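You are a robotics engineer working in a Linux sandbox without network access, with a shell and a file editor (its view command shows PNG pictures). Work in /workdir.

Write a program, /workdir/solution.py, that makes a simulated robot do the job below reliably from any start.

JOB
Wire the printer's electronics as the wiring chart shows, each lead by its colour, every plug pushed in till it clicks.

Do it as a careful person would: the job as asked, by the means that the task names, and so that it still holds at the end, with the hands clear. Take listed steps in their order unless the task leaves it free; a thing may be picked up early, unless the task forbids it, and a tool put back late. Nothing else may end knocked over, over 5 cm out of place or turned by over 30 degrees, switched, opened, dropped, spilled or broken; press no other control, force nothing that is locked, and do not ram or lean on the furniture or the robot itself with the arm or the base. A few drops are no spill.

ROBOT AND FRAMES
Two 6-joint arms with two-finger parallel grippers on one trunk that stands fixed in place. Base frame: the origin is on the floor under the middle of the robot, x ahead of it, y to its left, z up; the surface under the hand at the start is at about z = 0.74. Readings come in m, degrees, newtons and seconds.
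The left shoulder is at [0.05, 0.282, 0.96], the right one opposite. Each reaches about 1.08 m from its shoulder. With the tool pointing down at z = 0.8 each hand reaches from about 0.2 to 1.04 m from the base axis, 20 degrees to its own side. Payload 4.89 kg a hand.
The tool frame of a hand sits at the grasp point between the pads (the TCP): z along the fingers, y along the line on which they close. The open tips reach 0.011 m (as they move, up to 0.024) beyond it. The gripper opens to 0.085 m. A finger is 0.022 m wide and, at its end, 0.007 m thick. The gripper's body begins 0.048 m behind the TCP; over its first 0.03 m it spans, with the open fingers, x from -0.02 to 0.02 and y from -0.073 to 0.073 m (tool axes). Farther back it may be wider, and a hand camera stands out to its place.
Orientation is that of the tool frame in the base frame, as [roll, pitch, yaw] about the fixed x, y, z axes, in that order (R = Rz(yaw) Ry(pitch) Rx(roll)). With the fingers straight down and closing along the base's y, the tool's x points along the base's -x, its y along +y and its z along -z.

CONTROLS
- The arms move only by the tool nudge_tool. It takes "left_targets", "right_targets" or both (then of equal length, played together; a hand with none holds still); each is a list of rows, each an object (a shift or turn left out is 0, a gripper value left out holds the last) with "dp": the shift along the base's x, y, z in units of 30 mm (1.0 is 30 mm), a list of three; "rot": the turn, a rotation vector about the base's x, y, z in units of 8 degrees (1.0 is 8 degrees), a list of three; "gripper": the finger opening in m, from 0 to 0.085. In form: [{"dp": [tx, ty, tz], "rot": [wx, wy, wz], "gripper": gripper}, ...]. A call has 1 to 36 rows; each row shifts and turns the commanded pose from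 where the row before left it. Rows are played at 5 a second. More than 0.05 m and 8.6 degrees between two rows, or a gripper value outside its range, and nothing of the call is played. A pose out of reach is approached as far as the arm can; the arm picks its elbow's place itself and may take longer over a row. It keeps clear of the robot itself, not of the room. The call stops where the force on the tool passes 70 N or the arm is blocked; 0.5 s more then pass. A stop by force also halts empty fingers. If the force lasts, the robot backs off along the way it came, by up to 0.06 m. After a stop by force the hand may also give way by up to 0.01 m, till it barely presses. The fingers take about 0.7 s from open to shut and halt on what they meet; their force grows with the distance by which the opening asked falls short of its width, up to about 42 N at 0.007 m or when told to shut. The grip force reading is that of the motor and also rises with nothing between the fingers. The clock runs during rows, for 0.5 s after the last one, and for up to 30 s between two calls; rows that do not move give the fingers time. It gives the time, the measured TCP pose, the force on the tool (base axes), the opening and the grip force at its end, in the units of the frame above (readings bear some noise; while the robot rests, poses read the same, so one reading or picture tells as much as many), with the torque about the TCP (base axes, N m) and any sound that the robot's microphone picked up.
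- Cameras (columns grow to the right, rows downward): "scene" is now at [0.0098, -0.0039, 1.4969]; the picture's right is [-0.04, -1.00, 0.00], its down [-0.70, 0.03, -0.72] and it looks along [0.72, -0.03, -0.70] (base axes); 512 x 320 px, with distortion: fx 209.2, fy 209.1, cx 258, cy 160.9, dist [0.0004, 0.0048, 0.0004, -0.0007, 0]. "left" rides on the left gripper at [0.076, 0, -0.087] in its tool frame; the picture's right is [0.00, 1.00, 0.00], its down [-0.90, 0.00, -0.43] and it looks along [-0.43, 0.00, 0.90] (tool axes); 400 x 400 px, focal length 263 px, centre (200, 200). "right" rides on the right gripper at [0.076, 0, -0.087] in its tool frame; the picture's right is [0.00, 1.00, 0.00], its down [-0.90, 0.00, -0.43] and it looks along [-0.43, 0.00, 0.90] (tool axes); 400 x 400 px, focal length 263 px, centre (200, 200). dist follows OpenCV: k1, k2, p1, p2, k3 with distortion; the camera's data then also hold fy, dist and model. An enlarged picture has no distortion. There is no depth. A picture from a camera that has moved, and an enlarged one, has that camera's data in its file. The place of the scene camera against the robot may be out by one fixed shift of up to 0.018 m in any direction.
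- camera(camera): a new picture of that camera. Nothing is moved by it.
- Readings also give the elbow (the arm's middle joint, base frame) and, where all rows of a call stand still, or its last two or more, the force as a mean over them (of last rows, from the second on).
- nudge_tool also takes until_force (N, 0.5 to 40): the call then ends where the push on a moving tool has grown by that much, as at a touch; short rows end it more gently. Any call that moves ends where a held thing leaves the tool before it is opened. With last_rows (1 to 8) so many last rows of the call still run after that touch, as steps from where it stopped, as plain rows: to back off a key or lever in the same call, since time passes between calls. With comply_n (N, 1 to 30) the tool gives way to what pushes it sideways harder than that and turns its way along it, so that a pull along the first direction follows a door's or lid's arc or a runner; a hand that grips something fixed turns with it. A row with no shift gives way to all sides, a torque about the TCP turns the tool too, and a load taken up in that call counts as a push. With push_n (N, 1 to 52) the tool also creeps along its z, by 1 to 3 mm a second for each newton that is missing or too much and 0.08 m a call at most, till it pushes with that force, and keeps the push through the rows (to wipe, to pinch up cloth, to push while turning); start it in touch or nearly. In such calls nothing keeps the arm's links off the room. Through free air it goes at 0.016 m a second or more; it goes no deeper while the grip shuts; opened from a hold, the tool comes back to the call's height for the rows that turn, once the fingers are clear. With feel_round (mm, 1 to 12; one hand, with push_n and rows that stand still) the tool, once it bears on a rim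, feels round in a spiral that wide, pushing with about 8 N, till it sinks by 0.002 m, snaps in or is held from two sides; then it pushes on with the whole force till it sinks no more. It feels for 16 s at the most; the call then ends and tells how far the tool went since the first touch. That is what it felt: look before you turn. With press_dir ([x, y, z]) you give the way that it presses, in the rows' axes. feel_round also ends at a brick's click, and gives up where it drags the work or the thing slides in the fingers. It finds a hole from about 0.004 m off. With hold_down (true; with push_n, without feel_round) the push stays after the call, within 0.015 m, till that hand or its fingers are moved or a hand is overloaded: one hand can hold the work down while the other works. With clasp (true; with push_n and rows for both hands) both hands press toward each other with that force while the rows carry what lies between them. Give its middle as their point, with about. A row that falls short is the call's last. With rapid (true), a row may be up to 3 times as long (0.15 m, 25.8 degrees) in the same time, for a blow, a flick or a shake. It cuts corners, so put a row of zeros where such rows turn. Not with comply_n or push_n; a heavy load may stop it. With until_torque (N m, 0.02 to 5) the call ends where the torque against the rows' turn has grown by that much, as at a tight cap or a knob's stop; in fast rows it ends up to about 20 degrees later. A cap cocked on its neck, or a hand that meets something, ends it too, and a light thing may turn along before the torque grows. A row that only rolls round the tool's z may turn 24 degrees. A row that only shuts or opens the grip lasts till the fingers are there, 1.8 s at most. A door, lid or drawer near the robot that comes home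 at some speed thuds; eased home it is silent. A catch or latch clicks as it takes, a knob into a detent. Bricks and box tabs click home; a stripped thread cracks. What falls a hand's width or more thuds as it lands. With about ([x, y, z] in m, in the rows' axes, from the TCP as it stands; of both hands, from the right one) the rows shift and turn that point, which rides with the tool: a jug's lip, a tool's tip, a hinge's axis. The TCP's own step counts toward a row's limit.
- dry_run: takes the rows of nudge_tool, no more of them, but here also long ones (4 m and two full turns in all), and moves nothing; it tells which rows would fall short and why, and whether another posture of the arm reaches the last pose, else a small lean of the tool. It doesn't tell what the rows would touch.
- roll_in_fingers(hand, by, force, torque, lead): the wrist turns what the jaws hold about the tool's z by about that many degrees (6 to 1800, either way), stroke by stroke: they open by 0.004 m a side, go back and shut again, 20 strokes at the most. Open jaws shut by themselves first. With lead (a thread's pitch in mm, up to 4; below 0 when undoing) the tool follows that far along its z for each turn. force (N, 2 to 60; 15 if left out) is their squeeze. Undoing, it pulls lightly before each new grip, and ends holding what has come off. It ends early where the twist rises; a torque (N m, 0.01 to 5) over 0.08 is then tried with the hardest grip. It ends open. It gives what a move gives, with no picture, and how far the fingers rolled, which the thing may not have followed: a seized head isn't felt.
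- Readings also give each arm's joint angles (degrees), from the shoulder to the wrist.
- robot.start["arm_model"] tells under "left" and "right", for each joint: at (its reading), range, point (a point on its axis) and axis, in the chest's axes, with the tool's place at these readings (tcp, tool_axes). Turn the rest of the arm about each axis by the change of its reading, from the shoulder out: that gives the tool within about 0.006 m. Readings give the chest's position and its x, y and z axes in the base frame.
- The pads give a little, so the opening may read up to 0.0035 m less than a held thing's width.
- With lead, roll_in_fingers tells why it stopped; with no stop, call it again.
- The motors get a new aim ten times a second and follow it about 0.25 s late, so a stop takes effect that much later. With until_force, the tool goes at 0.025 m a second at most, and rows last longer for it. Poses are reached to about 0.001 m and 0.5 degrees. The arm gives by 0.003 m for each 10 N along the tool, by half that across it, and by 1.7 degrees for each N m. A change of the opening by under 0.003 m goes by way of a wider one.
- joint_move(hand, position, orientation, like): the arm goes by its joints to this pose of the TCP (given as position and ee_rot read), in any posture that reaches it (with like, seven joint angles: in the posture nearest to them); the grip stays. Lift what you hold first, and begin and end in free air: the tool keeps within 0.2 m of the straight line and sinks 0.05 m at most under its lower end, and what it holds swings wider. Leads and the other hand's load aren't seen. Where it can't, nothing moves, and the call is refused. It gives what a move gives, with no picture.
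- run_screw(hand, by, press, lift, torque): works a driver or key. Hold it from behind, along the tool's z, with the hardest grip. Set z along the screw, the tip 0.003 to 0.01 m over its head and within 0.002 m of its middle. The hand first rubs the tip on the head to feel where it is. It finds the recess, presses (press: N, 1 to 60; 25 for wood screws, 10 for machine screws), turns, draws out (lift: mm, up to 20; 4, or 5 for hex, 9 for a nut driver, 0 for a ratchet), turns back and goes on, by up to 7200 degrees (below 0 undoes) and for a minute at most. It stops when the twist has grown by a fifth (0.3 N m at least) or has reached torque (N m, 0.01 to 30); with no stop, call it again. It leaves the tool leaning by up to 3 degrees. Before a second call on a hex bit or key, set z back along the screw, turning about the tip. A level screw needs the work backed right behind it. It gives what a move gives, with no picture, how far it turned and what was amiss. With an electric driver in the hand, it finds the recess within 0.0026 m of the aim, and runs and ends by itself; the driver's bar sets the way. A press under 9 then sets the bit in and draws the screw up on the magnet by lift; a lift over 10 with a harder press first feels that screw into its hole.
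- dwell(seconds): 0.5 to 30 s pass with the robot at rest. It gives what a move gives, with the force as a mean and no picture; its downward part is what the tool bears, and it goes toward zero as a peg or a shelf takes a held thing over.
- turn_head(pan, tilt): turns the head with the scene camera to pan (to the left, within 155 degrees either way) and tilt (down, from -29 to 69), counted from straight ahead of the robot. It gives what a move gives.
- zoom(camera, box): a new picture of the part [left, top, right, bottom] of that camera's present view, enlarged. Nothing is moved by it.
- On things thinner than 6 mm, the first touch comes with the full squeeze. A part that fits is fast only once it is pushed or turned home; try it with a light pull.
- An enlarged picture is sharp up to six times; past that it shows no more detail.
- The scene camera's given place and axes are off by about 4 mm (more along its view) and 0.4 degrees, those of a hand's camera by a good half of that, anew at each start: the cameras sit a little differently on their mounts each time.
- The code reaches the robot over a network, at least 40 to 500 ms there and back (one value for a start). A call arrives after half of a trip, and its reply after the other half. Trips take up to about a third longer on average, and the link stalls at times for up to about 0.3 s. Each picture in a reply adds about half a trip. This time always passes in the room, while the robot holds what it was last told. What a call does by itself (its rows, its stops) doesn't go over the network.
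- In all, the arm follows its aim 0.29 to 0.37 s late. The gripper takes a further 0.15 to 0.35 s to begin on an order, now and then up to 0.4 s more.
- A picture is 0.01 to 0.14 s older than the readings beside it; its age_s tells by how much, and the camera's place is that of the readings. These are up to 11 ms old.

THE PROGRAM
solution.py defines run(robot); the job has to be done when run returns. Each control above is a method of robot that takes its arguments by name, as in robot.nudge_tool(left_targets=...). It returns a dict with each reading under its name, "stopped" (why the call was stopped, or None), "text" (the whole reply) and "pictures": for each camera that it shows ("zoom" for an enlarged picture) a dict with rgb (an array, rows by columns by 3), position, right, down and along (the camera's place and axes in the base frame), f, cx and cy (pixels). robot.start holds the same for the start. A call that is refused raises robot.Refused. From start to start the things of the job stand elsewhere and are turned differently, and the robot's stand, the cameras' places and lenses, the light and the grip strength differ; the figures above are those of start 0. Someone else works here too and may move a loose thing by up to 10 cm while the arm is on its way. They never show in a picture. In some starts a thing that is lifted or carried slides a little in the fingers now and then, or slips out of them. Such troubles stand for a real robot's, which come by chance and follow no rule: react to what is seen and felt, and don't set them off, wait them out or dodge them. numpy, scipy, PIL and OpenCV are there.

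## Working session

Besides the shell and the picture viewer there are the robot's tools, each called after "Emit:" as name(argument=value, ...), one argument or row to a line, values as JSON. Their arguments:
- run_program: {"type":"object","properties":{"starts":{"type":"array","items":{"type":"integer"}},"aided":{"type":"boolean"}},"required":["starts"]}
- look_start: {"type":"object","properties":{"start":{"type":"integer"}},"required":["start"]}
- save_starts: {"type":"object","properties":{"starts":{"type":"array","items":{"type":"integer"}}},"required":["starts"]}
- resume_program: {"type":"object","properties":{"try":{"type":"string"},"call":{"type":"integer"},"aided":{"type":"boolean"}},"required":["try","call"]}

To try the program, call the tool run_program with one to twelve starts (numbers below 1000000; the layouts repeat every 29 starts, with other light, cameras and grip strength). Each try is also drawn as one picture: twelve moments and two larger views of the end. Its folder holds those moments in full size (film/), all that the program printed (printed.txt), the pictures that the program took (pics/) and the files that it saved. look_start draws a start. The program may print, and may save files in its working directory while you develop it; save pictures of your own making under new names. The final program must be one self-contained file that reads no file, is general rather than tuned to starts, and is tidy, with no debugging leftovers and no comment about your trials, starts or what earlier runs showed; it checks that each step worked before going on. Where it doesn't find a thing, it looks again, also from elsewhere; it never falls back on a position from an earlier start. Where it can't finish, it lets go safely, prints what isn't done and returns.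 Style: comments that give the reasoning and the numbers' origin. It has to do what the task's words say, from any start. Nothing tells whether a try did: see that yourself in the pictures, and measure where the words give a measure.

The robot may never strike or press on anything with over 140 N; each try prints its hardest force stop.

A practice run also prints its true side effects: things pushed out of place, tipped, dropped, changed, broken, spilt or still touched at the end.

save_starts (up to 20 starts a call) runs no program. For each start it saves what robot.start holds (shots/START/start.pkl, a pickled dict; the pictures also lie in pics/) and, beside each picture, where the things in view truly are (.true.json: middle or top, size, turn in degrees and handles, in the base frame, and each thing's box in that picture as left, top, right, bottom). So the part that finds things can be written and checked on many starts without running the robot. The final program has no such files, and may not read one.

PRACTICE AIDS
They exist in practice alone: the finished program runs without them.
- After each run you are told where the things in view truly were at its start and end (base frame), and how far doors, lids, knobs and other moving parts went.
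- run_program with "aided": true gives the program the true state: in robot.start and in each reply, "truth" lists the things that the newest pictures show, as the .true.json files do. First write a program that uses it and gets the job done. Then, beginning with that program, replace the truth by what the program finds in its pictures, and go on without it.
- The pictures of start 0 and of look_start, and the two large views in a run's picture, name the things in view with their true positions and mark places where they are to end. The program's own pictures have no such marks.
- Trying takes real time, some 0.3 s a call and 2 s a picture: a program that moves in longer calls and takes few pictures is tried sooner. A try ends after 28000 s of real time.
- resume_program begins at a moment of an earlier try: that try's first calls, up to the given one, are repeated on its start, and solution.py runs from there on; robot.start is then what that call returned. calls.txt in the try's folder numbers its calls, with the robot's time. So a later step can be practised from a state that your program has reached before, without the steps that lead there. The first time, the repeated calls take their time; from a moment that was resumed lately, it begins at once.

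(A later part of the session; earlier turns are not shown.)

```bash
sed -n 860,1270p /workdir/solution.py
```

```text
    points = [[x * i, y * j, z] for z, x, y in sections for i in (-1, 0, 1) for j in (-1, -0.6, 0, 0.6, 1)]
    camera = box_corners([-0.1, -0.02, 0.108], [-0.062, 0.02, 0.141])
    return np.concatenate([points, camera]) - FINGERTIP * UP


def over_table(pose, opening, gap):
    """How much higher a hand has to be to keep this gap to the table."""
    return TABLE + gap - pose.at(hand_points(opening))[:, 2].min()


def grasp_pose(thing, tilt, radius=PLUG_RADIUS):
    """The hand pose that takes a thing of this radius, the fingers' lowest corner 0.8 mm over its underside.

    The pads sit 2 mm back, so that they stay behind the front of a plug's body."""
    tips = [-0.002, 0, 0.0008 - radius + 0.011 * abs(np.sin(np.radians(tilt)))]
    return thing * Pose(tips, frame(0, tilt)) * Pose(FINGERTIP * UP)


def facing(plug):
    """A plug's pose with the roll at which the fingers meet it; the pads turn it by the rest.

    They go to the pair of sides that stands more upright, and roll by 20 degrees at most,
    as the lower finger meets the table."""
    yaw, pitch, roll = angles(plug.axes)
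    slant = wrap(4 * roll) / 4 if abs(roll) > 48 else roll
    return Pose(plug.place, frame(yaw, pitch, np.clip(slant, -20, 20)))


def plug_grasp(plug, tilt, opening):
    """The hand pose that takes a plug square to this pose, with the fingers off the table."""
    grasp, up = grasp_pose(plug, tilt), plug.axes[:, 2]
    return grasp.shifted(up * max(0, over_table(grasp, opening, 0.0008)) / up[2])


def look_pose(thing, tilt):
    """Above the grasp, high enough for the camera to see all the plug behind the fingers."""
    return grasp_pose(levelled(thing), tilt).shifted(UP * max(0.055, 0.09 - 0.00175 * tilt))


def raised(plug, height=CARRY_HEIGHT):
    return Pose([*plug.place[:2], TABLE + height], plug.axes)


def arc(hand, plug, goal):
    """A plug's route to a goal over a hump, which lifts its cable so that it sweeps nothing along."""
    way = [raised(plug), *way_between(hand, raised(plug), goal, 0.02)]
    hump = min(0.11, 0.4 * np.linalg.norm((goal.place - plug.place)[:2]))
    return [way[0], way[len(way) // 2].shifted(hump * UP), way[-1]]


def hoist(plug, spot, goal):
    """A plug's route up till its lead hangs free, and its route on to the goal.

    The other plug lands at the spot, and the cable is laid out from there.  That way the lead
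    is dragged over no other.  Pointing ahead, the hand reaches farthest at that height."""
    top = raised(Pose(plug.at([-0.05, 0, 0]), frame(0, 20)), HANG_HEIGHT)
    # The stiff cable hangs down 0.06 behind the held plug's middle.
    over = raised(Pose(spot, frame(heading(goal.place - spot))), HANG_HEIGHT) * Pose([0.06, 0, 0])
    return [raised(plug, 0.1), top], [over, over * Pose([0, 0, -0.03]), over * Pose([0.05, 0, -0.07]), goal]


def trail(chain, goals):
    """Where a cable's far end comes to lie when its near end is led to each of the goals.

    The cable is taken as a chain of stiff links, each of which follows the one before it."""
    lengths = np.linalg.norm(np.diff(chain, axis=0), axis=1)
    points = np.repeat(chain[:, None], len(goals), 1)
    for part in np.linspace(0, 1, 25)[1:]:
        points[0] = chain[0] + part * (goals - chain[0])
        for i, length in enumerate(lengths):
            link = points[i + 1] - points[i]
            points[i + 1] = points[i] + link * length / np.linalg.norm(link, axis=1, keepdims=True)
    return points[-1]


@dataclass
class Step:
    """Something to do with a lead: a hand takes it at thing and leads that through the route.

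    "insert" takes a plug to the socket, "clear" lays a whole lead out of the way, "shift" lays a
    plug down elsewhere, "tow" pinches the cable and draws it along, so that the plug follows,
    "nudge" only pushes a plug, with the shut fingers following the route, and "press" makes sure
    of a plug in its socket."""
    kind: str
    cost: float
    colour: str
    thing: Pose
    hand: str
    tilt: float
    route: list                 # On which the lead may catch on others.
    free_route: list = ()       # After that, with the lead hanging free.
    socket: str = None


def cheapest(steps):
    return min((step for step in steps if step and np.isfinite(step.cost)), key=lambda step: step.cost, default=None)


class Planner:
    """Knows the board and what is plugged in, and chooses the next step from a view of the table."""

    def __init__(self, bot, board, chart):
        self.bot, self.board, self.chart = bot, board, chart
        self.colours = {name: colour for colour, pair in chart.items() for name in pair}
        self.table = board.shifted(-MOUTH_HEIGHT * UP)
        self.plugged = set()
        self.history = []       # The steps tried so far, each with what went wrong or None.
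        self.inspected = {}     # By colour, a plug's pose as seen from close by, till its lead is moved.

    def open_sockets(self, colour):
        return [name for name in self.chart[colour] if name not in self.plugged]

    def seat(self, name):
        """The pose of a plug that is home in this socket."""
        return socket_pose(self.board, name) * Pose([-BODY_END, 0, 0])

    def failures(self, colour, place=None, hand=None, tilt=None):
        """How many steps with this lead went wrong; only those with this place, hand or tilt, if given."""
        return sum(step.colour == colour and hand in (None, step.hand) and tilt in (None, step.tilt)
                   and (place is None or np.linalg.norm(step.thing.place - place) < 0.012)
                   for step, mishap in self.history if mishap)

    def tries(self, colour, kind):
        return sum((step.colour, step.kind) == (colour, kind) for step, _ in self.history)

    def mishaps(self, colour, kind):
        return sum(step.colour == colour and mishap == kind for step, mishap in self.history)

    # What the hands can do.

    def hits(self, pose, opening):
        """Whether a hand at this pose comes within 3 mm of the board or of what is on or behind it."""
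        boxes = [([0.005, -0.35, -1], [0.12, 0.35, 0.021]),     # The plywood.
                 ([0.02, -0.35, -1], [0.12, 0.35, 0.095]),      # The motors and circuit boards.
                 ([0.10, -0.70, -1], [0.40, 0.70, 0.28])]       # The chart.
        boxes += [([0, y - 0.013, 0.02], [0.03, y + 0.013, 0.057]) for y in SOCKET_Y.values()]
        boxes += [([-0.045, SOCKET_Y[name] - 0.008, 0.036], [0, SOCKET_Y[name] + 0.008, 0.05])
                  for name in self.plugged]
        low, high = np.array(boxes).transpose(1, 0, 2)
        points = (self.table.inverse() * pose).at(hand_points(opening))[:, None]
        return np.any(np.all((points > low - 0.003) & (points < high + 0.003), -1))

    def gets_to(self, hand, opening, *poses):
        return all(self.bot.reaches(hand, pose) and not self.hits(pose, opening) for pose in poses)

    def can_pinch(self, hand, spot, tilt, opening=2 * CABLE_RADIUS + CABLE_PLAY):
        return self.gets_to(hand, opening, grasp_pose(spot, tilt, CABLE_RADIUS), look_pose(spot, tilt))

    def stance(self, plug, tilt, opening, may_lean):
        """A plug's pose with the roll at which the fingers meet it, leaning away from the board if need be.

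        A lean of 12 degrees gains 0.02 m at the motors' height.  The plug may stay askew in the
        fingers by as much, which does for moving it but not for plugging it in."""
        square = facing(plug)
        yaw, pitch, _ = angles(square.axes)
        choices = [square, *(Pose(plug.place, frame(yaw, pitch, lean)) for lean in (-12, 12))] if may_lean else []
        return next((pose for pose in choices if not self.hits(plug_grasp(pose, tilt, opening), opening)), square)

    def grasps(self, colour, plug, may_lean=False):
        """The hands and tilts with which a plug can be taken."""
        opening = PLUG_WIDTH[colour] + PLUG_PLAY
        poses = {tilt: (plug_grasp(self.stance(plug, tilt, opening, may_lean), tilt, opening), look_pose(plug, tilt))
                 for tilt in TILTS}
        return [(hand, tilt) for hand in HANDS for tilt in TILTS if self.gets_to(hand, opening, *poses[tilt])]

    def effort(self, hand, tilt, route):
        """The cost of carrying a plug through these poses; infinite where the arm can't."""
        stops = [grasp_pose(pose, tilt) for pose in route]
        if not all(self.bot.reaches(hand, stop) for stop in stops[::-1]):
            return np.inf
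        way = [pose for a, b in zip(stops, stops[1:]) for pose in way_between(hand, a, b, 0.05)[::-4][::-1]]
        if not all(self.bot.reaches(hand, pose) for pose in way):
            return np.inf
        stretch, last_joint = np.array([arm_posture(hand, pose)[:2] for pose in way]).T
        return (0.5 * np.linalg.norm(route[-1].place - route[0].place) + abs(np.diff(last_joint)).sum() / 900
                + 4 * max(0, stretch.max() - 0.93) + abs(tilt - TILTS[0]) / 100)

    def approach(self, colour, name):
        """A plug's poses on the way into a socket: where it is checked over the table, nearer, and home.

        It comes down steeply, so that it sweeps no neighbour's cable into the mouth."""
        other = [SOCKET_Y[n] - SOCKET_Y[name] for n in self.chart[colour] if n != name and n in self.plugged]
        mouth, up = socket_pose(self.board, name), APPROACH_HEIGHT - MOUTH_HEIGHT
        # With the other end plugged in, staying nearer to it keeps the cable slack.
        return [mouth * Pose([-0.16, 0.3 * sum(other), up]), mouth * Pose([-0.07, 0, up]),
                mouth * Pose([-BODY_END - TIP_LENGTH[colour] - 0.01, 0, 0]), self.seat(name)]

    def carry(self, kind, cost, colour, plug, grasps, goal=None, spot=None, socket=None):
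        """The step that takes a plug to a goal on the table or to a socket, with the best of these grasps, or None.

        With a spot for the other plug to land on, the whole lead is lifted."""
        steps = []
        over, *end = self.approach(colour, socket) if socket else (raised(goal), goal)
        for hand, tilt in grasps:
            routes = (arc(hand, levelled(plug), over), []) if spot is None else hoist(levelled(plug), spot, over)
            effort = (self.effort(hand, tilt, routes[0] + routes[1] + end)
                      + 0.3 * (self.failures(colour, plug.place, hand) + self.failures(colour, plug.place, hand, tilt)))
            steps.append(Step(kind, cost + effort, colour, plug, hand, tilt, *routes, socket))
        return cheapest(steps)

    def insertion(self, colour, plug, name):
        """The step that takes a plug to a socket and leaves the rest of the lead to follow, or None."""
        return self.carry("insert", 0, colour, plug, self.grasps(colour, plug), socket=name)

    # Where there is room.

    def hindrance(self, ground, colour, plug):
        """The cost of other things on a plug and where the fingers come down beside it."""
        reach = (PLUG_WIDTH[colour] + PLUG_PLAY) / 2 + 0.008
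        area = (ground.clutter(plug, [-0.014, -reach], [0.008, reach], plug_parts(colour))
                + ground.covered(colour, plug))
        return 2.5 * ramp(area, 8, 40) + 0.6 * self.failures(colour, plug.place)

    def slack(self, colour, points, length):
        """How much of this length of cable is to spare between its plugged end and these points."""
        for name in set(self.chart[colour]) & self.plugged:
            anchor = socket_pose(self.board, name).at([-BODY_END - RELIEF_END - 0.03, 0, -0.02])
            return length - 0.05 - np.linalg.norm(points - anchor, axis=-1)
        return np.full(np.shape(points)[:-1], 1.0)

    def room(self, ground, colour, moved=None):
        """A function for the cost of leaving a plug at places: 0 in the open, up to 2 among other things.

        moved is the line of the lead's part that will have left its place, if not all of it."""
        gone = np.full(ground.seen.shape, moved is None, np.uint8)
        if moved is not None:
            cv2.polylines(gone, [ground.cells(moved)[:, ::-1].astype(np.int32)], False, 1, int(0.028 / ground.cell))
        taken = np.any([cells & (gone == 0) if other == colour else cells for other, cells in ground.leads.items()], 0)
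        clearance = ndimage.distance_transform_edt(~taken) * ground.cell * ground.table

        def cost(places):
            x, y, _ = np.moveaxis(self.table.local(places), -1, 0)
            free = ground.sample(clearance, (ground.plane.local(places)[..., :2] - ground.low) / ground.cell)
            # Within 0.1 m of the board its plugs hinder the hand; near the front edge a lead may slide off.
            return (2 * ramp(-free, -0.06, -0.01) + 4 * ramp(x, -0.095, -0.04)
                    + 4 * ramp(TABLE_FRONT - x, -0.085, -0.035) + 4 * ramp(abs(y - 0.03), 0.42, 0.5))

        return cost

    def bay(self, ground, colour):
        """How likely each cell is to end up under this lead's loop, which hangs about 0.2 m out."""
        x, y, _ = np.moveaxis(self.table.local(ground.places(ground.grid)), -1, 0)
        low, high = sorted(SOCKET_Y[name] for name in self.chart[colour])
        return ramp(x, -0.23, -0.17) * ramp(y, low - 0.04, low) * ramp(-y, -high - 0.04, -high)

    # The kinds of step.

    def first_insertions(self, ground, colour, plugs):
        """Ways to plug in one end of a loose lead, with the other laid down ready to be taken."""
        room, options = self.room(ground, colour), []
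        for name, second in (self.chart[colour], self.chart[colour][::-1]):
            for turn in range(-75, 76, 15):
                # From the socket, 0.4 m by way of the first stop lays the lead out nearly straight.
                line = Pose(self.approach(colour, name)[0].place, frame(self.board.yaw + turn))
                lying = raised(line * Pose([-0.25, 0, 0], frame(180)), PLUG_RADIUS)
                # Laid towards its own socket, the second plug makes a plain U on its way there.
                crossed = turn * (SOCKET_Y[second] - SOCKET_Y[name]) > 0
                cost = (room(lying.at([[0.03, 0, 0], [-0.02, 0, 0]])).max() + 0.5 * crossed + abs(abs(turn) - 40) / 200
                        + 0.4 * room(lying.at([[-x, 0, 0] for x in np.arange(0.04, 0.2, 0.02)])).mean())
                options.append((cost, name, second, lying))
        steps = []
        for cost, name, second, lying in sorted(options, key=lambda option: option[0]):
            if steps and cost + 0.3 > cheapest(steps).cost:
                break
            # The plug may come to lie some way off its planned heading.
            onward = [self.insertion(colour, lying * Pose([0, 0, 0], frame(off)), second) for off in (-20, 20)]
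            cost += sum(0.2 * step.cost if step else 0.5 for step in onward)
            steps += filter(None, (self.carry("insert", cost + extra, colour, plug, grasps, spot=lying.at([0.03, 0, 0]),
                                              socket=name) for plug, grasps, extra in plugs))
        return steps

    def clearings(self, ground, colour, plugs):
        """Ways to lay a loose lead out straight in the open, beyond the loops that are to come."""
        room = self.room(ground, colour)
        lines = [self.table * Pose([x, y, PLUG_RADIUS], frame(yaw)) for x in np.arange(-0.41, -0.25, 0.03)
                 for y in np.arange(-0.48, 0.5, 0.04) for yaw in (-120, -105, -90, -75, -60, 60, 75, 90, 105, 120)]
        places = np.array([line.at([[-x, 0, 0] for x in np.linspace(0, 0.4, 11)]) for line in lines])
        depth = self.table.local(places)[..., 0]
        costs = (room(places) + 2 * ramp(depth, -0.27, -0.2)).max(1) + 2 * (depth.mean(1) + 0.41)
        # The hanging plug lands up to 0.07 m off its aim, and must not miss the table.
        costs[depth[:, -1] < TABLE_FRONT + 0.1] = np.inf
        steps = []
        for i in np.argsort(costs)[:40]:
            if steps and costs[i] + 0.4 > cheapest(steps).cost:
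                break
            if self.grasps(colour, lines[i]):
                steps += filter(None, (self.carry("clear", costs[i] + extra, colour, plug, grasps, lines[i],
                                                  spot=places[i, -1]) for plug, grasps, extra in plugs))
        return steps

    def shift(self, colour, plug, grasps, room):
        """The best step that lays a plug down where a hand can take it on to a socket, or None."""
        places = self.table.at([[x, y, PLUG_RADIUS] for x in np.arange(-0.35, -0.1, 0.02)
                                for y in np.arange(-0.34, 0.39, 0.02)])
        costs = room(places) + 2 * np.linalg.norm((places - plug.place)[:, :2], axis=1)
        costs[self.slack(colour, places, CABLE_LENGTH - 0.02) < 0] = np.inf
        steps = []
        for i in np.argsort(costs)[:60:3]:
            if not np.isfinite(costs[i]) or (steps and costs[i] + 0.2 > cheapest(steps).cost):
                break
            for yaw in (0, 50, -50, 100, -100):
                goal = Pose(places[i], frame(self.board.yaw + yaw))
                step = self.carry("shift", costs[i], colour, plug, grasps, goal)
                onward = step and cheapest(self.insertion(colour, goal, name) for name in self.open_sockets(colour))
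                if onward and self.slack(colour, goal.at([-RELIEF_END - 0.02, 0, 0]), CABLE_LENGTH - 0.02) > 0:
                    step.cost += onward.cost
                    steps.append(step)
        return cheapest(steps)

    def tows(self, ground, colour, plug, cable):
        """Ways to draw a plug into the open by its cable, one for each place where that can be pinched."""
        pulls = np.array([frame(yaw)[:, 0] * distance for yaw in range(0, 360, 15)
                          for distance in (0.05, 0.08, 0.11, 0.15, 0.19, 0.24)])
        # A plugged cable hangs too high for the fingers to pass over it.
        hanging = sum((ground.near(self.colours[name], 0.008) for name in self.plugged - set(self.chart[colour])),
                      np.zeros(ground.seen.shape))
        steps = []
        # The first 30 mm of cable are off the table.
        for i in range(4, len(cable) - 1):
            spots = [Pose(cable[i], frame(heading(cable[i - 1] - cable[i + 1]) + turn)) for turn in (0, 180)]
            if ground.clutter(spots[0], [-0.015, -0.015], [0.015, 0.015], CABLE_PIECE) > 12:
                continue
            pinches = [(hand, tilt, spot) for tilt in (0, 10, 20) for hand in HANDS for spot in spots
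                       if self.can_pinch(hand, spot, tilt)]
            if not pinches:
                continue
            chain = np.concatenate([cable[i:2:-4], plug.at([[-RELIEF_END, 0, 0], [0, 0, 0]])])
            chain[:, 2] = cable[i, 2]
            goals = cable[i] + pulls
            ends = trail(chain, goals)
            room = self.room(ground, colour, np.concatenate([[plug.place], cable[:i + 3]]))
            crossed = ground.sample(hanging, ground.cells(np.linspace(cable[i], goals, 25))).any(0)
            costs = (room(ends) + 0.3 * room(goals) + 6 * np.linalg.norm(pulls, axis=1) + 0.02 * i + 2 * crossed
                     + 2 * ramp(-np.linalg.norm(ends - plug.place, axis=1), -0.04, -0.02)
                     + 1.5 * self.failures(colour, cable[i]))
            costs[(self.slack(colour, goals, CABLE_LENGTH - 0.008 * i) < 0)
                  | (self.table.local(goals)[:, 0] > -0.08)] = np.inf
            for k in np.argsort(costs)[:10]:
                able = [Step("tow", costs[k] + tilt / 50 + abs(wrap(spot.yaw)) / 900
                             + 0.3 * arm_posture(hand, grasp_pose(spot, tilt))[0],
                             colour, spot, hand, tilt, [spot.shifted(pulls[k])])
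                        for hand, tilt, spot in pinches if self.can_pinch(hand, spot.shifted(pulls[k]), tilt)]
                if able:
                    steps.append(cheapest(able))
                    break
        return steps

    def nudges(self, ground, colour, plug, grasps):
        """Ways to part a plug from one beside it: shut fingers push it back by its tip, then the other aside."""
        if self.table.local(plug.at([-0.07, 0, 0]))[0] < TABLE_FRONT + 0.08:
            return []
        around = np.linalg.norm(ground.places(ground.grid) - plug.place, axis=-1) < 0.06
        crowded = any(cells[around].any() for other, cells in ground.leads.items() if other != colour)
        steps = []
        for side in (-1, 1):
            # The fingers are 28 mm wide at a plug's top, so 9 mm off its middle they pass the neighbour.
            # The last stop takes them off whatever they have pushed.
            route = [levelled(plug) * Pose([x, side * y, 0.003]) for x, y in (
                (0.04, 0.009), (-0.016, 0.013), (-0.012, 0.013), (-0.012, -0.035), (0.01, -0.01))]
            lane = ground.clutter(plug, [-0.02, side * 0.009 - 0.012], [0.05, side * 0.009 + 0.012], plug_parts(colour))
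            cost = 2 + 3 * crowded + lane / 50
            steps += [Step("nudge", cost + tilt / 50 + self.failures(colour, plug.place, hand, tilt),
                           colour, plug, hand, tilt, route)
                      for hand, tilt in grasps if self.gets_to(hand, 0, *(grasp_pose(pose, tilt) for pose in route))]
        return steps

    def pressing(self, name):
        """The step that makes sure of a socket's plug, for the arm that is stretched less by it."""
        colour = self.colours[name]
        stop = self.approach(colour, name)[0]
        tilt = TILTS[self.failures(colour, stop.place) % 2]
        hand = min(HANDS, key=lambda hand: arm_posture(hand, grasp_pose(self.seat(name), tilt))[0])
        return Step("press", 0, colour, stop, hand, tilt, [], socket=name)

    # Choosing among them.

    def step_for(self, ground, colour, found, clear=False):
        """The best step that plugs a lead in or clears it away; if no plug lies free, a step towards that."""
        plugs = [(plug, self.grasps(colour, plug, may_lean=clear), self.hindrance(ground, colour, plug))
                 for plug in found]
        sockets = self.open_sockets(colour)
        if len(sockets) == 2:
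            steps = (self.clearings if clear else self.first_insertions)(ground, colour, plugs)
        else:
            steps = [self.carry("insert", extra, colour, plug, grasps, socket=sockets[0])
                     for plug, grasps, extra in plugs]
        direct = cheapest(steps)
        if direct and self.hindrance(ground, colour, direct.thing) < 1:
            return direct
        for plug, grasps, extra in plugs:
            cable = ground.follow(colour, plug.at([-RELIEF_END, 0, 0]), [plug.yaw + 180])
            # A kinked cable may leave from under its plug, in any direction.
            if len(cable) < 10:
                cable = ground.follow(colour, plug.place, range(0, 360, 10))
            room = self.room(ground, colour, np.concatenate([[plug.place], cable[:12]]))
            for step in filter(None, [self.shift(colour, plug, self.grasps(colour, plug, may_lean=True), room),
                                      *self.tows(ground, colour, plug, cable),
                                      *self.nudges(ground, colour, plug, grasps)]):
                # What has been tried before without freeing the lead gives way to the other kinds.
                step.cost = (1.4 + 0.4 * step.cost + (extra if step.kind == "shift" else 0)
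                             + 0.4 * self.tries(colour, step.kind))
                steps.append(step)
        return cheapest(steps)

    def lies_on(self, ground, upper, lower):
        """Whether one lead lies on another.  Where they meet, the one laid down last is on top."""
        laid = {step.colour: i for i, (step, mishap) in enumerate(self.history)
                if step.kind not in ("tow", "nudge") and mishap not in ("out of reach", "moved", "blocked")}
        if not (ground.near(upper, 0.004) & ground.leads[lower]).any():
            return False
        return ((laid.get(upper, -1), ground.crossings(lower, upper))
```

```bash
sed -n 1270,1681p /workdir/solution.py
```

```text
        return ((laid.get(upper, -1), ground.crossings(lower, upper))
                > (laid.get(lower, -1), ground.crossings(upper, lower)))

    def agenda(self, ground):
        """What to do with the leads, best first, as pairs of a colour and whether to clear it away.

        A plugged lead's loop would bury loose leads in its bay, so those go in or away before it.
        A lead that lies under another loose one waits."""
        loose = [colour for colour in COLOURS if len(self.open_sockets(colour)) == 2]
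        bays = {colour: self.bay(ground, colour) for colour in loose}
        # 250 mm2 are 6 cm of cable or most of a plug.
        blocks = {(a, b): ramp(ground.area(bays[b] * ground.leads[a]), 40, 250) for a in loose for b in loose if a != b}
        on_top = {(a, b): self.lies_on(ground, a, b) for a, b in blocks}

        def trouble(colour, without=None):
            return sum(blocks[a, b] + 1.5 * on_top[a, b] for a, b in blocks if b == colour and a != without)

        costs = {(colour, False): -3 for colour in COLOURS if len(self.open_sockets(colour)) == 1}
        for colour in loose:
            in_the_way = sum(blocks[a, b] for a, b in blocks if a == colour)
            costs[colour, False] = trouble(colour) - 0.01 * in_the_way
            if len(loose) > 1:
                repeats = sum((step.kind, step.colour, mishap) == ("clear", colour, None)
                              for step, mishap in self.history)
                costs[colour, True] = (0.3 + 0.5 * min(trouble(other, colour) for other in loose if other != colour)
                                       + 1.5 * sum(on_top[a, b] for a, b in blocks if b == colour)
                                       + 2 * repeats - 0.05 * in_the_way + 2 * (in_the_way < 0.3))
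        # After every fourth mishap with a lead, the others have their turn.
        return sorted(costs, key=lambda item: costs[item] + 5 * (self.failures(item[0]) // 4))

    def next_step(self, ground):
        """The first step that the agenda and this view of the table allow, or None."""
        for colour, clear in self.agenda(ground):
            found = ground.plugs(colour, len(self.open_sockets(colour)))
            # From afar, a plug that doesn't lie flat is seen up to 0.01 m off and at times reversed.
            if found and colour in self.inspected:
                distances = [np.linalg.norm((self.inspected[colour].place - plug.place)[:2]) for plug in found]
                if min(distances) < 0.015:
                    found[np.argmin(distances)] = self.inspected[colour]
            step = self.step_for(ground, colour, found, clear)
            if step:
                return step
        return None


# ---------------------------------------------------------------- the work

class Mishap(Exception):
    """A step didn't work; the fingers hold nothing."""


class Wiring(Planner):
    """Carries out the steps, and checks each."""

    def __init__(self, bot, board, chart):
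        super().__init__(bot, board, chart)
        self.ground = None
        self.doubtful = set()   # Sockets whose plug may have been loosened.
        self.pressed = set()    # Sockets whose plug was felt for; that outweighs not seeing it.

    def on_table(self, views):
        """The views laid on the whole table in front of the board."""
        return Ground(views, self.table.shifted(CABLE_RADIUS * UP), [-0.47, -0.6], [0.03, 0.62], 0.001, self.table)

    def survey(self):
        """Looks at the table with the scene camera.  Returns the sockets whose plug it doesn't see."""
        # Two enlarged halves, each with its sockets, give about a pixel to the millimetre.
        areas = [np.concatenate([box_corners([-0.44, y - 0.22, 0], [0, y + 0.22, 0]),
                                 [[0, y - 0.1, 0.06], [0, y + 0.1, 0.06]]]) for y in (-0.22, 0.25)]
        views = [self.bot.picture("scene", self.table.at(area)) for area in areas]
        self.ground = self.on_table(views)
        row = Ground(views, self.board, [-0.12, -0.31], [0.01, 0.35], 0.001, chroma=self.ground.chroma)
        return {name for name in self.plugged if not row.shows_plug(self.colours[name], self.seat(name))}

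    def search(self):
        """Looks for a step with the hand cameras, part by part of the table.  None if there is none."""
        for x in (-0.1, -0.3):
            for y in (0.1, -0.1, 0.35, -0.35):
                hand, target = "left" if y > 0 else "right", self.table.at([x, y, 0])
                pose = self.bot.aim(hand, target, self.board.yaw, 60, 0.42, 10)
                if self.bot.reaches(hand, pose) and self.bot.move(hand, pose):
                    view = self.bot.picture(hand, target + box_corners([-0.2, -0.22, 0], [0.2, 0.22, 0]))
                    self.bot.park(hand)
                    self.ground = self.on_table([view])
                    step = self.next_step(self.ground)
                    if step:
                        return step
        return None

    # Taking and leaving.

    def look(self, hand, pose, spot, opening):
        """Brings the hand to a pose, and returns what its camera sees round a spot on the table."""
        if not self.bot.move(hand, pose, opening=opening):
            raise Mishap("out of reach")
        view = self.bot.picture(hand, spot.at(box_corners([-0.045, -0.045, 0], [0.045, 0.045, 0])))
        return Ground([view], raised(spot, CABLE_RADIUS), [-0.06, -0.06], [0.06, 0.06], 0.0007, self.table)

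    def inspect(self, step, opening):
        """Looks closely at a plug, from one side and from behind.  Returns its pose."""
        hand, colour, plug = step.hand, step.colour, step.thing
        # A plug that isn't quite as the survey showed it is looked at anew from where it is.
        for _ in range(3):
            expected = levelled(plug)
            behind = look_pose(plug, step.tilt)
            # 0.08 m to the side gives 25 degrees of parallax and keeps the plug in the picture.
            beside = [behind.shifted(aside * expected.axes[:, 1] + 0.01 * UP) for aside in (0.08, -0.08, 0.05, -0.05)]
            beside = [pose for pose in beside if self.gets_to(hand, opening, pose, behind)]
            if not beside:
                raise Mishap("out of reach")
            grounds, roughs = [], [expected]
            for pose in (beside[0], behind):
                grounds.append(self.look(hand, pose, expected, opening))
                roughs.append(min(grounds[-1].plugs(colour, 2), default=None,
                                  key=lambda found: np.linalg.norm(found.place - roughs[-1].place)))
                if roughs[-1] is None or np.linalg.norm(roughs[-1].place - step.thing.place) > 0.035:
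                    raise Mishap("moved")
            plug = self.inspected[colour] = locate_plug(grounds, colour, roughs[1:])
            if np.linalg.norm((plug.place - expected.place)[:2]) < 0.02 and abs(wrap(plug.yaw - expected.yaw)) < 25:
                break
        return plug

    def lower(self, hand, goal, force, up=UP):
        """Goes down to the goal, the last 14 mm gently.  Returns how far above it something was touched."""
        self.bot.move(hand, goal.shifted(0.014 * up), step=0.02)
        self.bot.move(hand, goal, step=0.003, until_force=force)
        return (self.bot.pose(hand).place - goal.place) @ up

    def release(self, hand, colour):
        """Opens the fingers, and wider while a plug that its cable has turned stays wedged between them."""
        for opening in PLUG_WIDTH[colour] + PLUG_PLAY + np.array([0, 0.012, 0.024]):
            if self.bot.grip(hand, opening) < opening + 0.001:
                break

    def holds(self, hand, colour):
        """Whether the shut fingers have a plug between them; the pads give by up to 3 mm."""
        return self.bot.opening(hand) > PLUG_WIDTH[colour] - 0.003

    def take_plug(self, step):
        """Grips a plug as it lies.  Returns its pose in the hand."""
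        bot, hand, colour = self.bot, step.hand, step.colour
        opening = PLUG_WIDTH[colour] + PLUG_PLAY
        plug = self.inspect(step, opening)
        stance = self.stance(plug, step.tilt, opening, may_lean=not step.socket)
        grasp, up = plug_grasp(stance, step.tilt, opening), stance.axes[:, 2]
        if not self.gets_to(hand, opening, grasp):
            raise Mishap("out of reach")
        # Fingers that stand on a cable still get half of the plug.
        above = self.lower(hand, grasp, 5, up)
        if above > 0.0055:
            raise Mishap("blocked")
        del self.inspected[colour]
        if above > 0.0015:
            bot.move(hand, bot.pose(hand).shifted(0.001 * up))
        width = bot.grip(hand, 0)
        # The pads centre the plug and turn it square to them; its height and pitch stay.
        held = bot.pose(hand).inverse() * stance
        held = Pose(held.place * [1, 0, 1], frame(0, angles(held.axes)[1]))
        # Askew by 6 degrees it measures 1.2 mm more and still goes in; to be moved, it may be twice that.
        if -0.0025 < width - PLUG_WIDTH[colour] < (0.0012 if step.socket else 0.0024):
            return held
        # Across its narrow sides a flat plug measures 12 mm, and from edge to edge 20.
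        if colour != "black" and 0.0105 < width < 0.021:
            self.roll_over(step, plug, held)
            raise Mishap("on its side")
        self.release(hand, colour)
        raise Mishap("missed")

    def roll_over(self, step, plug, held):
        """Rolls the held plug from its side towards lying flat, and lets go just over the table.

        The shorter way comes first; as the cable may spring back, the ways take turns."""
        bot, hand = self.bot, step.hand
        opening = PLUG_WIDTH[step.colour] + PLUG_PLAY
        way = -np.sign(angles(plug.axes)[2]) * (-1) ** self.mishaps(step.colour, "on its side")
        for roll in way * np.array([60, 50, 40, -60, -50, -40, 0]):
            goal = levelled(plug) * Pose([0, 0, 0], frame(0, 0, roll)) * held.inverse()
            goal = goal.shifted(UP * over_table(goal, opening, 0.005))
            if self.gets_to(hand, opening, goal):
                break
        bot.move(hand, bot.pose(hand).shifted(0.015 * UP), goal.shifted(0.01 * UP), goal, step=0.01)
        self.release(hand, step.colour)
        bot.move(hand, goal.shifted(0.03 * goal.axes[:, 2]), step=0.015)
        bot.move(hand, look_pose(plug, step.tilt))

    def lay_down(self, step, held, goal):
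        """Lays the held plug on the table below the goal."""
        if self.holds(step.hand, step.colour):
            goal = self.stance(levelled(goal), step.tilt, PLUG_WIDTH[step.colour] + PLUG_PLAY, may_lean=True)
            self.bot.move(step.hand, raised(goal) * held.inverse(), step=0.03)
            self.lower(step.hand, raised(goal, PLUG_RADIUS - 0.001) * held.inverse(), 3)
        self.release(step.hand, step.colour)

    def give_up(self, step, held, why):
        """Lays the held plug down in the open, from where it can be taken anew."""
        plug = self.bot.pose(step.hand) * held
        rest = self.holds(step.hand, step.colour) and self.shift(
            step.colour, plug, [(step.hand, step.tilt)], self.room(self.ground, step.colour))
        self.lay_down(step, held, rest.route[-1] if rest else levelled(step.thing))
        raise Mishap(why)

    def guard(self, colour):
        """Options that end a move where a lead catches on another, before 9 N pull a plug out.

        A lead that catches again and again has to be pulled free all the same."""
        return {"until_force": 4 + 2 * self.mishaps(colour, "caught")} if self.plugged else {}

    def bring(self, step):
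        """Takes the plug along the step's route.  Returns its pose in the hand."""
        bot, hand, colour = self.bot, step.hand, step.colour
        held = self.take_plug(step)
        if not bot.move(hand, *(pose * held.inverse() for pose in step.route), step=0.03, **self.guard(colour)):
            why = "caught" if self.holds(hand, colour) else "slipped out"
            self.lay_down(step, held, levelled(step.thing))
            raise Mishap(why)
        there = True
        if step.free_route:
            over, *down = (pose * held.inverse() for pose in step.free_route)
            there = bot.move(hand, over, step=0.02)
            # The hanging plug swings by up to 0.1 m, which dies away in 3 s.
            bot.dwell(4)
            there = there and bot.move(hand, *down, step=0.02)
        if not (there and self.holds(hand, colour)):
            self.give_up(step, held, "slipped out")
        return held

    # Plugging in.

    def still_aligned(self, step, held):
        """Whether the plug is in the fingers as it was taken; it is looked at over two backgrounds."""
        for again in (False, True):
            if again:
                self.bot.move(step.hand, self.bot.pose(step.hand).shifted(-0.03 * self.board.axes[:, 0]))
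            plug = self.bot.pose(step.hand) * held
            view = self.bot.picture(step.hand, plug.at(box_corners([-0.025, -0.012, -0.012], [0.01, 0.012, 0.012])))
            if sits_right(view, step.colour, plug):
                return True
        return False

    def push_home(self, step, held, latched=False):
        """Pushes the held plug into its socket till it clicks, and lets go.  Returns whether it went in at once.

        A plug that is latched already doesn't click again."""
        bot, hand, inward = self.bot, step.hand, self.board.axes[:, 0]
        bot.heard("snap")
        # A plug slides in against 8 to 10 N, so at 18 N it is home or has missed the mouth.
        row = row_between(self.board, self.board.shifted(0.002 * inward))
        bot.play(hand, [row] * int((TIP_LENGTH[step.colour] + 0.011) / 0.002), until_force=18)
        clicked = at_once = bot.heard("snap") or latched
        if not clicked and self.holds(hand, step.colour):
            bot.play(hand, [REST] * 2, push_n=20, feel_round=4, press_dir=list(inward))
            clicked = bot.heard("snap")
        if not clicked:
            bot.move(hand, bot.pose(hand).shifted(-0.03 * inward), step=0.004)
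            bot.move(hand, raised(bot.pose(hand) * held) * held.inverse())
            self.give_up(step, held, "no click")
        self.release(hand, step.colour)
        self.plugged.add(step.socket)
        return at_once

    def wipe(self, hand, name):
        """Strokes down a socket's face and away with the shut fingers, in case a cable lies across the mouth."""
        bot, mouth = self.bot, socket_pose(self.board, name)
        # The fingers are 22 mm wide; 2 mm from the face, no 4 mm cable slips by them.
        stops = [-0.013, 0, 0.066], [-0.013, 0, 0.03], [-0.013, 0, -0.022], [-0.07, 0, -0.022]
        for tilt in sorted(TILTS):
            above, top, *stroke = (mouth * Pose(stop, frame(0, tilt)) * Pose(FINGERTIP * UP) for stop in stops)
            if bot.reaches(hand, above) and bot.move(hand, above, top, opening=0, step=0.03):
                bot.settle(hand, top)
                bot.move(hand, *stroke, step=0.005, until_force=4)
                break
        bot.park(hand)

    def insert(self, step):
        """Brings a plug before its socket, lines it up and pushes it home."""
        bot, hand, colour, name = self.bot, step.hand, step.colour, step.socket
        held = self.bring(step)
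        # After three such regrips it is the look that errs, and the push has to tell.
        if self.mishaps(colour, "slid") % 4 < 3 and not self.still_aligned(step, held):
            self.give_up(step, held, "slid")
        _, near, close, seat = self.approach(colour, name)
        before = seat * Pose([-TIP_LENGTH[colour] - 0.003, 0, 0]) * held.inverse()
        bot.move(hand, near * held.inverse(), close * held.inverse(), step=0.02)
        bot.move(hand, before, step=0.01)
        if not self.holds(hand, colour):
            self.give_up(step, held, "slipped out")
        bot.settle(hand, before, seat.axes.T[1:])
        self.pressed.discard(name)
        # One that had to be felt in may sit askew.
        if not self.push_home(step, held):
            self.doubtful.add(name)

    def press(self, step):
        """Grips a plug in its socket and pushes it home again; a socket found empty is open again."""
        bot, hand, colour, name = self.bot, step.hand, step.colour, step.socket
        self.doubtful.add(name)
        self.pressed.add(name)
        grasp = grasp_pose(self.seat(name), step.tilt)
        bot.move(hand, grasp.shifted(0.07 * UP), opening=PLUG_WIDTH[colour] + PLUG_PLAY)
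        if self.lower(hand, grasp, 3) > 0.006:
            raise Mishap("blocked")
        bot.settle(hand, grasp, grasp.axes.T[1:2])
        self.doubtful.discard(name)
        self.plugged.discard(name)
        bot.grip(hand, 0)
        if not self.holds(hand, colour):
            self.release(hand, colour)
            raise Mishap("fallen out")
        # The grip itself may unlatch a plug that sits askew.
        self.push_home(step, bot.pose(hand).inverse() * self.seat(name), latched=not bot.heard("pop"))

    # Other steps.

    def relay(self, step):
        """Lays a plug, or its whole lead, down at the end of the step's route."""
        held = self.bring(step)
        self.lay_down(step, held, (step.free_route or step.route)[-1])

    def tow(self, step):
        """Pinches a cable and draws it along, so that its plug follows."""
        bot, hand = self.bot, step.hand
        opening = 2 * CABLE_RADIUS + CABLE_PLAY
        # A cable that arches over the table seems to lie to one side, except from right behind it.
        spot = step.thing
        for _ in range(3):
            expected = spot
            spot = self.look(hand, look_pose(expected, step.tilt), expected, opening).cable_at(step.colour, expected)
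            if spot is None or not self.can_pinch(hand, spot, step.tilt, opening - 0.004):
                raise Mishap("moved")
            if np.linalg.norm(spot.place - expected.place) < 0.005:
                break
        self.inspected.pop(step.colour, None)
        # The cable is so thin that the fingers have to stand on the table.
        if self.lower(hand, grasp_pose(spot, step.tilt, CABLE_RADIUS).shifted(-0.002 * UP), 2) > 0.005:
            raise Mishap("blocked")
        why = "missed"
        if bot.grip(hand, 0) > 0.0005:
            now = bot.pose(hand)
            there = now.shifted(step.route[0].place - step.thing.place)
            drawn = bot.move(hand, now.shifted(0.025 * UP), there.shifted(0.025 * UP), there.shifted(0.004 * UP),
                             step=0.015, **self.guard(step.colour))
            why = None if drawn else "caught"
        bot.grip(hand, opening)
        if why:
            raise Mishap(why)

    def nudge(self, step):
        """Pushes a plug and its neighbour apart with the shut fingers."""
        bot, hand = self.bot, step.hand
        plug = self.inspect(step, PLUG_WIDTH[step.colour] + PLUG_PLAY)
        correction = levelled(plug) * levelled(step.thing).inverse()
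        begin, *onward = (grasp_pose(correction * pose, step.tilt) for pose in step.route)
        if not self.gets_to(hand, 0, begin, *onward):
            raise Mishap("out of reach")
        bot.move(hand, begin.shifted(0.05 * UP))
        bot.grip(hand, 0)
        if self.lower(hand, begin, 2) > 0.003:
            raise Mishap("blocked")
        del self.inspected[step.colour]
        if not bot.move(hand, *onward, step=0.005, until_force=4):
            bot.move(hand, begin, step=0.005, until_force=4)
            raise Mishap("blocked")

    def work(self):
        """Goes on till all is plugged in and seen to be; 75 steps are five times what that takes."""
        actions = {"insert": self.insert, "press": self.press, "tow": self.tow, "nudge": self.nudge}
        for _ in range(75):
            unseen = self.survey()
            # A pop is a plug leaving its catch; it may still sit in the socket.
            if self.bot.heard("pop"):
                self.doubtful, self.pressed = set(self.plugged), set()
            all_in = len(self.plugged) == len(SOCKET_Y)
            suspects = (unseen - self.pressed) | (self.doubtful if all_in else set())
            if suspects:
                step = self.pressing(min(suspects, key=SOCKET_Y.get))
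            else:
                step = None if all_in else self.next_step(self.ground) or self.search()
            if step is None:
                return
            try:
                actions.get(step.kind, self.relay)(step)
                self.history.append((step, None))
            except Mishap as mishap:
                self.history.append((step, str(mishap)))
                print(f"The {step.kind} step of the {step.colour} lead failed ({mishap}).")
            if self.bot.heard("thud"):
                print(f"Something fell while the {step.colour} lead was handled.")
            self.bot.park(step.hand)
            if self.history[-1][1] == "no click":
                self.wipe(step.hand, step.socket)


def run(robot):
    bot = Robot(robot)
    for hand in HANDS:
        bot.park(hand)
    # Where the board or the chart isn't made out, the head looks again in other directions.
    for pan in (None, 0, 20, -20):
        if pan is not None:
            bot.turn_head(pan, 42)
        board = measure_board(bot)
        chart = board and read_chart(bot, board)
        if chart:
            break
    else:
        print("Not done: the sockets or the chart could not be made out, and no lead is plugged in.")
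        return
    wiring = Wiring(bot, board, chart)
    wiring.work()
    missing = [f"{colour} lead to {name}" for name, colour in wiring.colours.items()
               if name not in wiring.plugged - wiring.doubtful]
    print("Not done: " + ", ".join(missing) + "." if missing else "All ten plugs have clicked in.")
```

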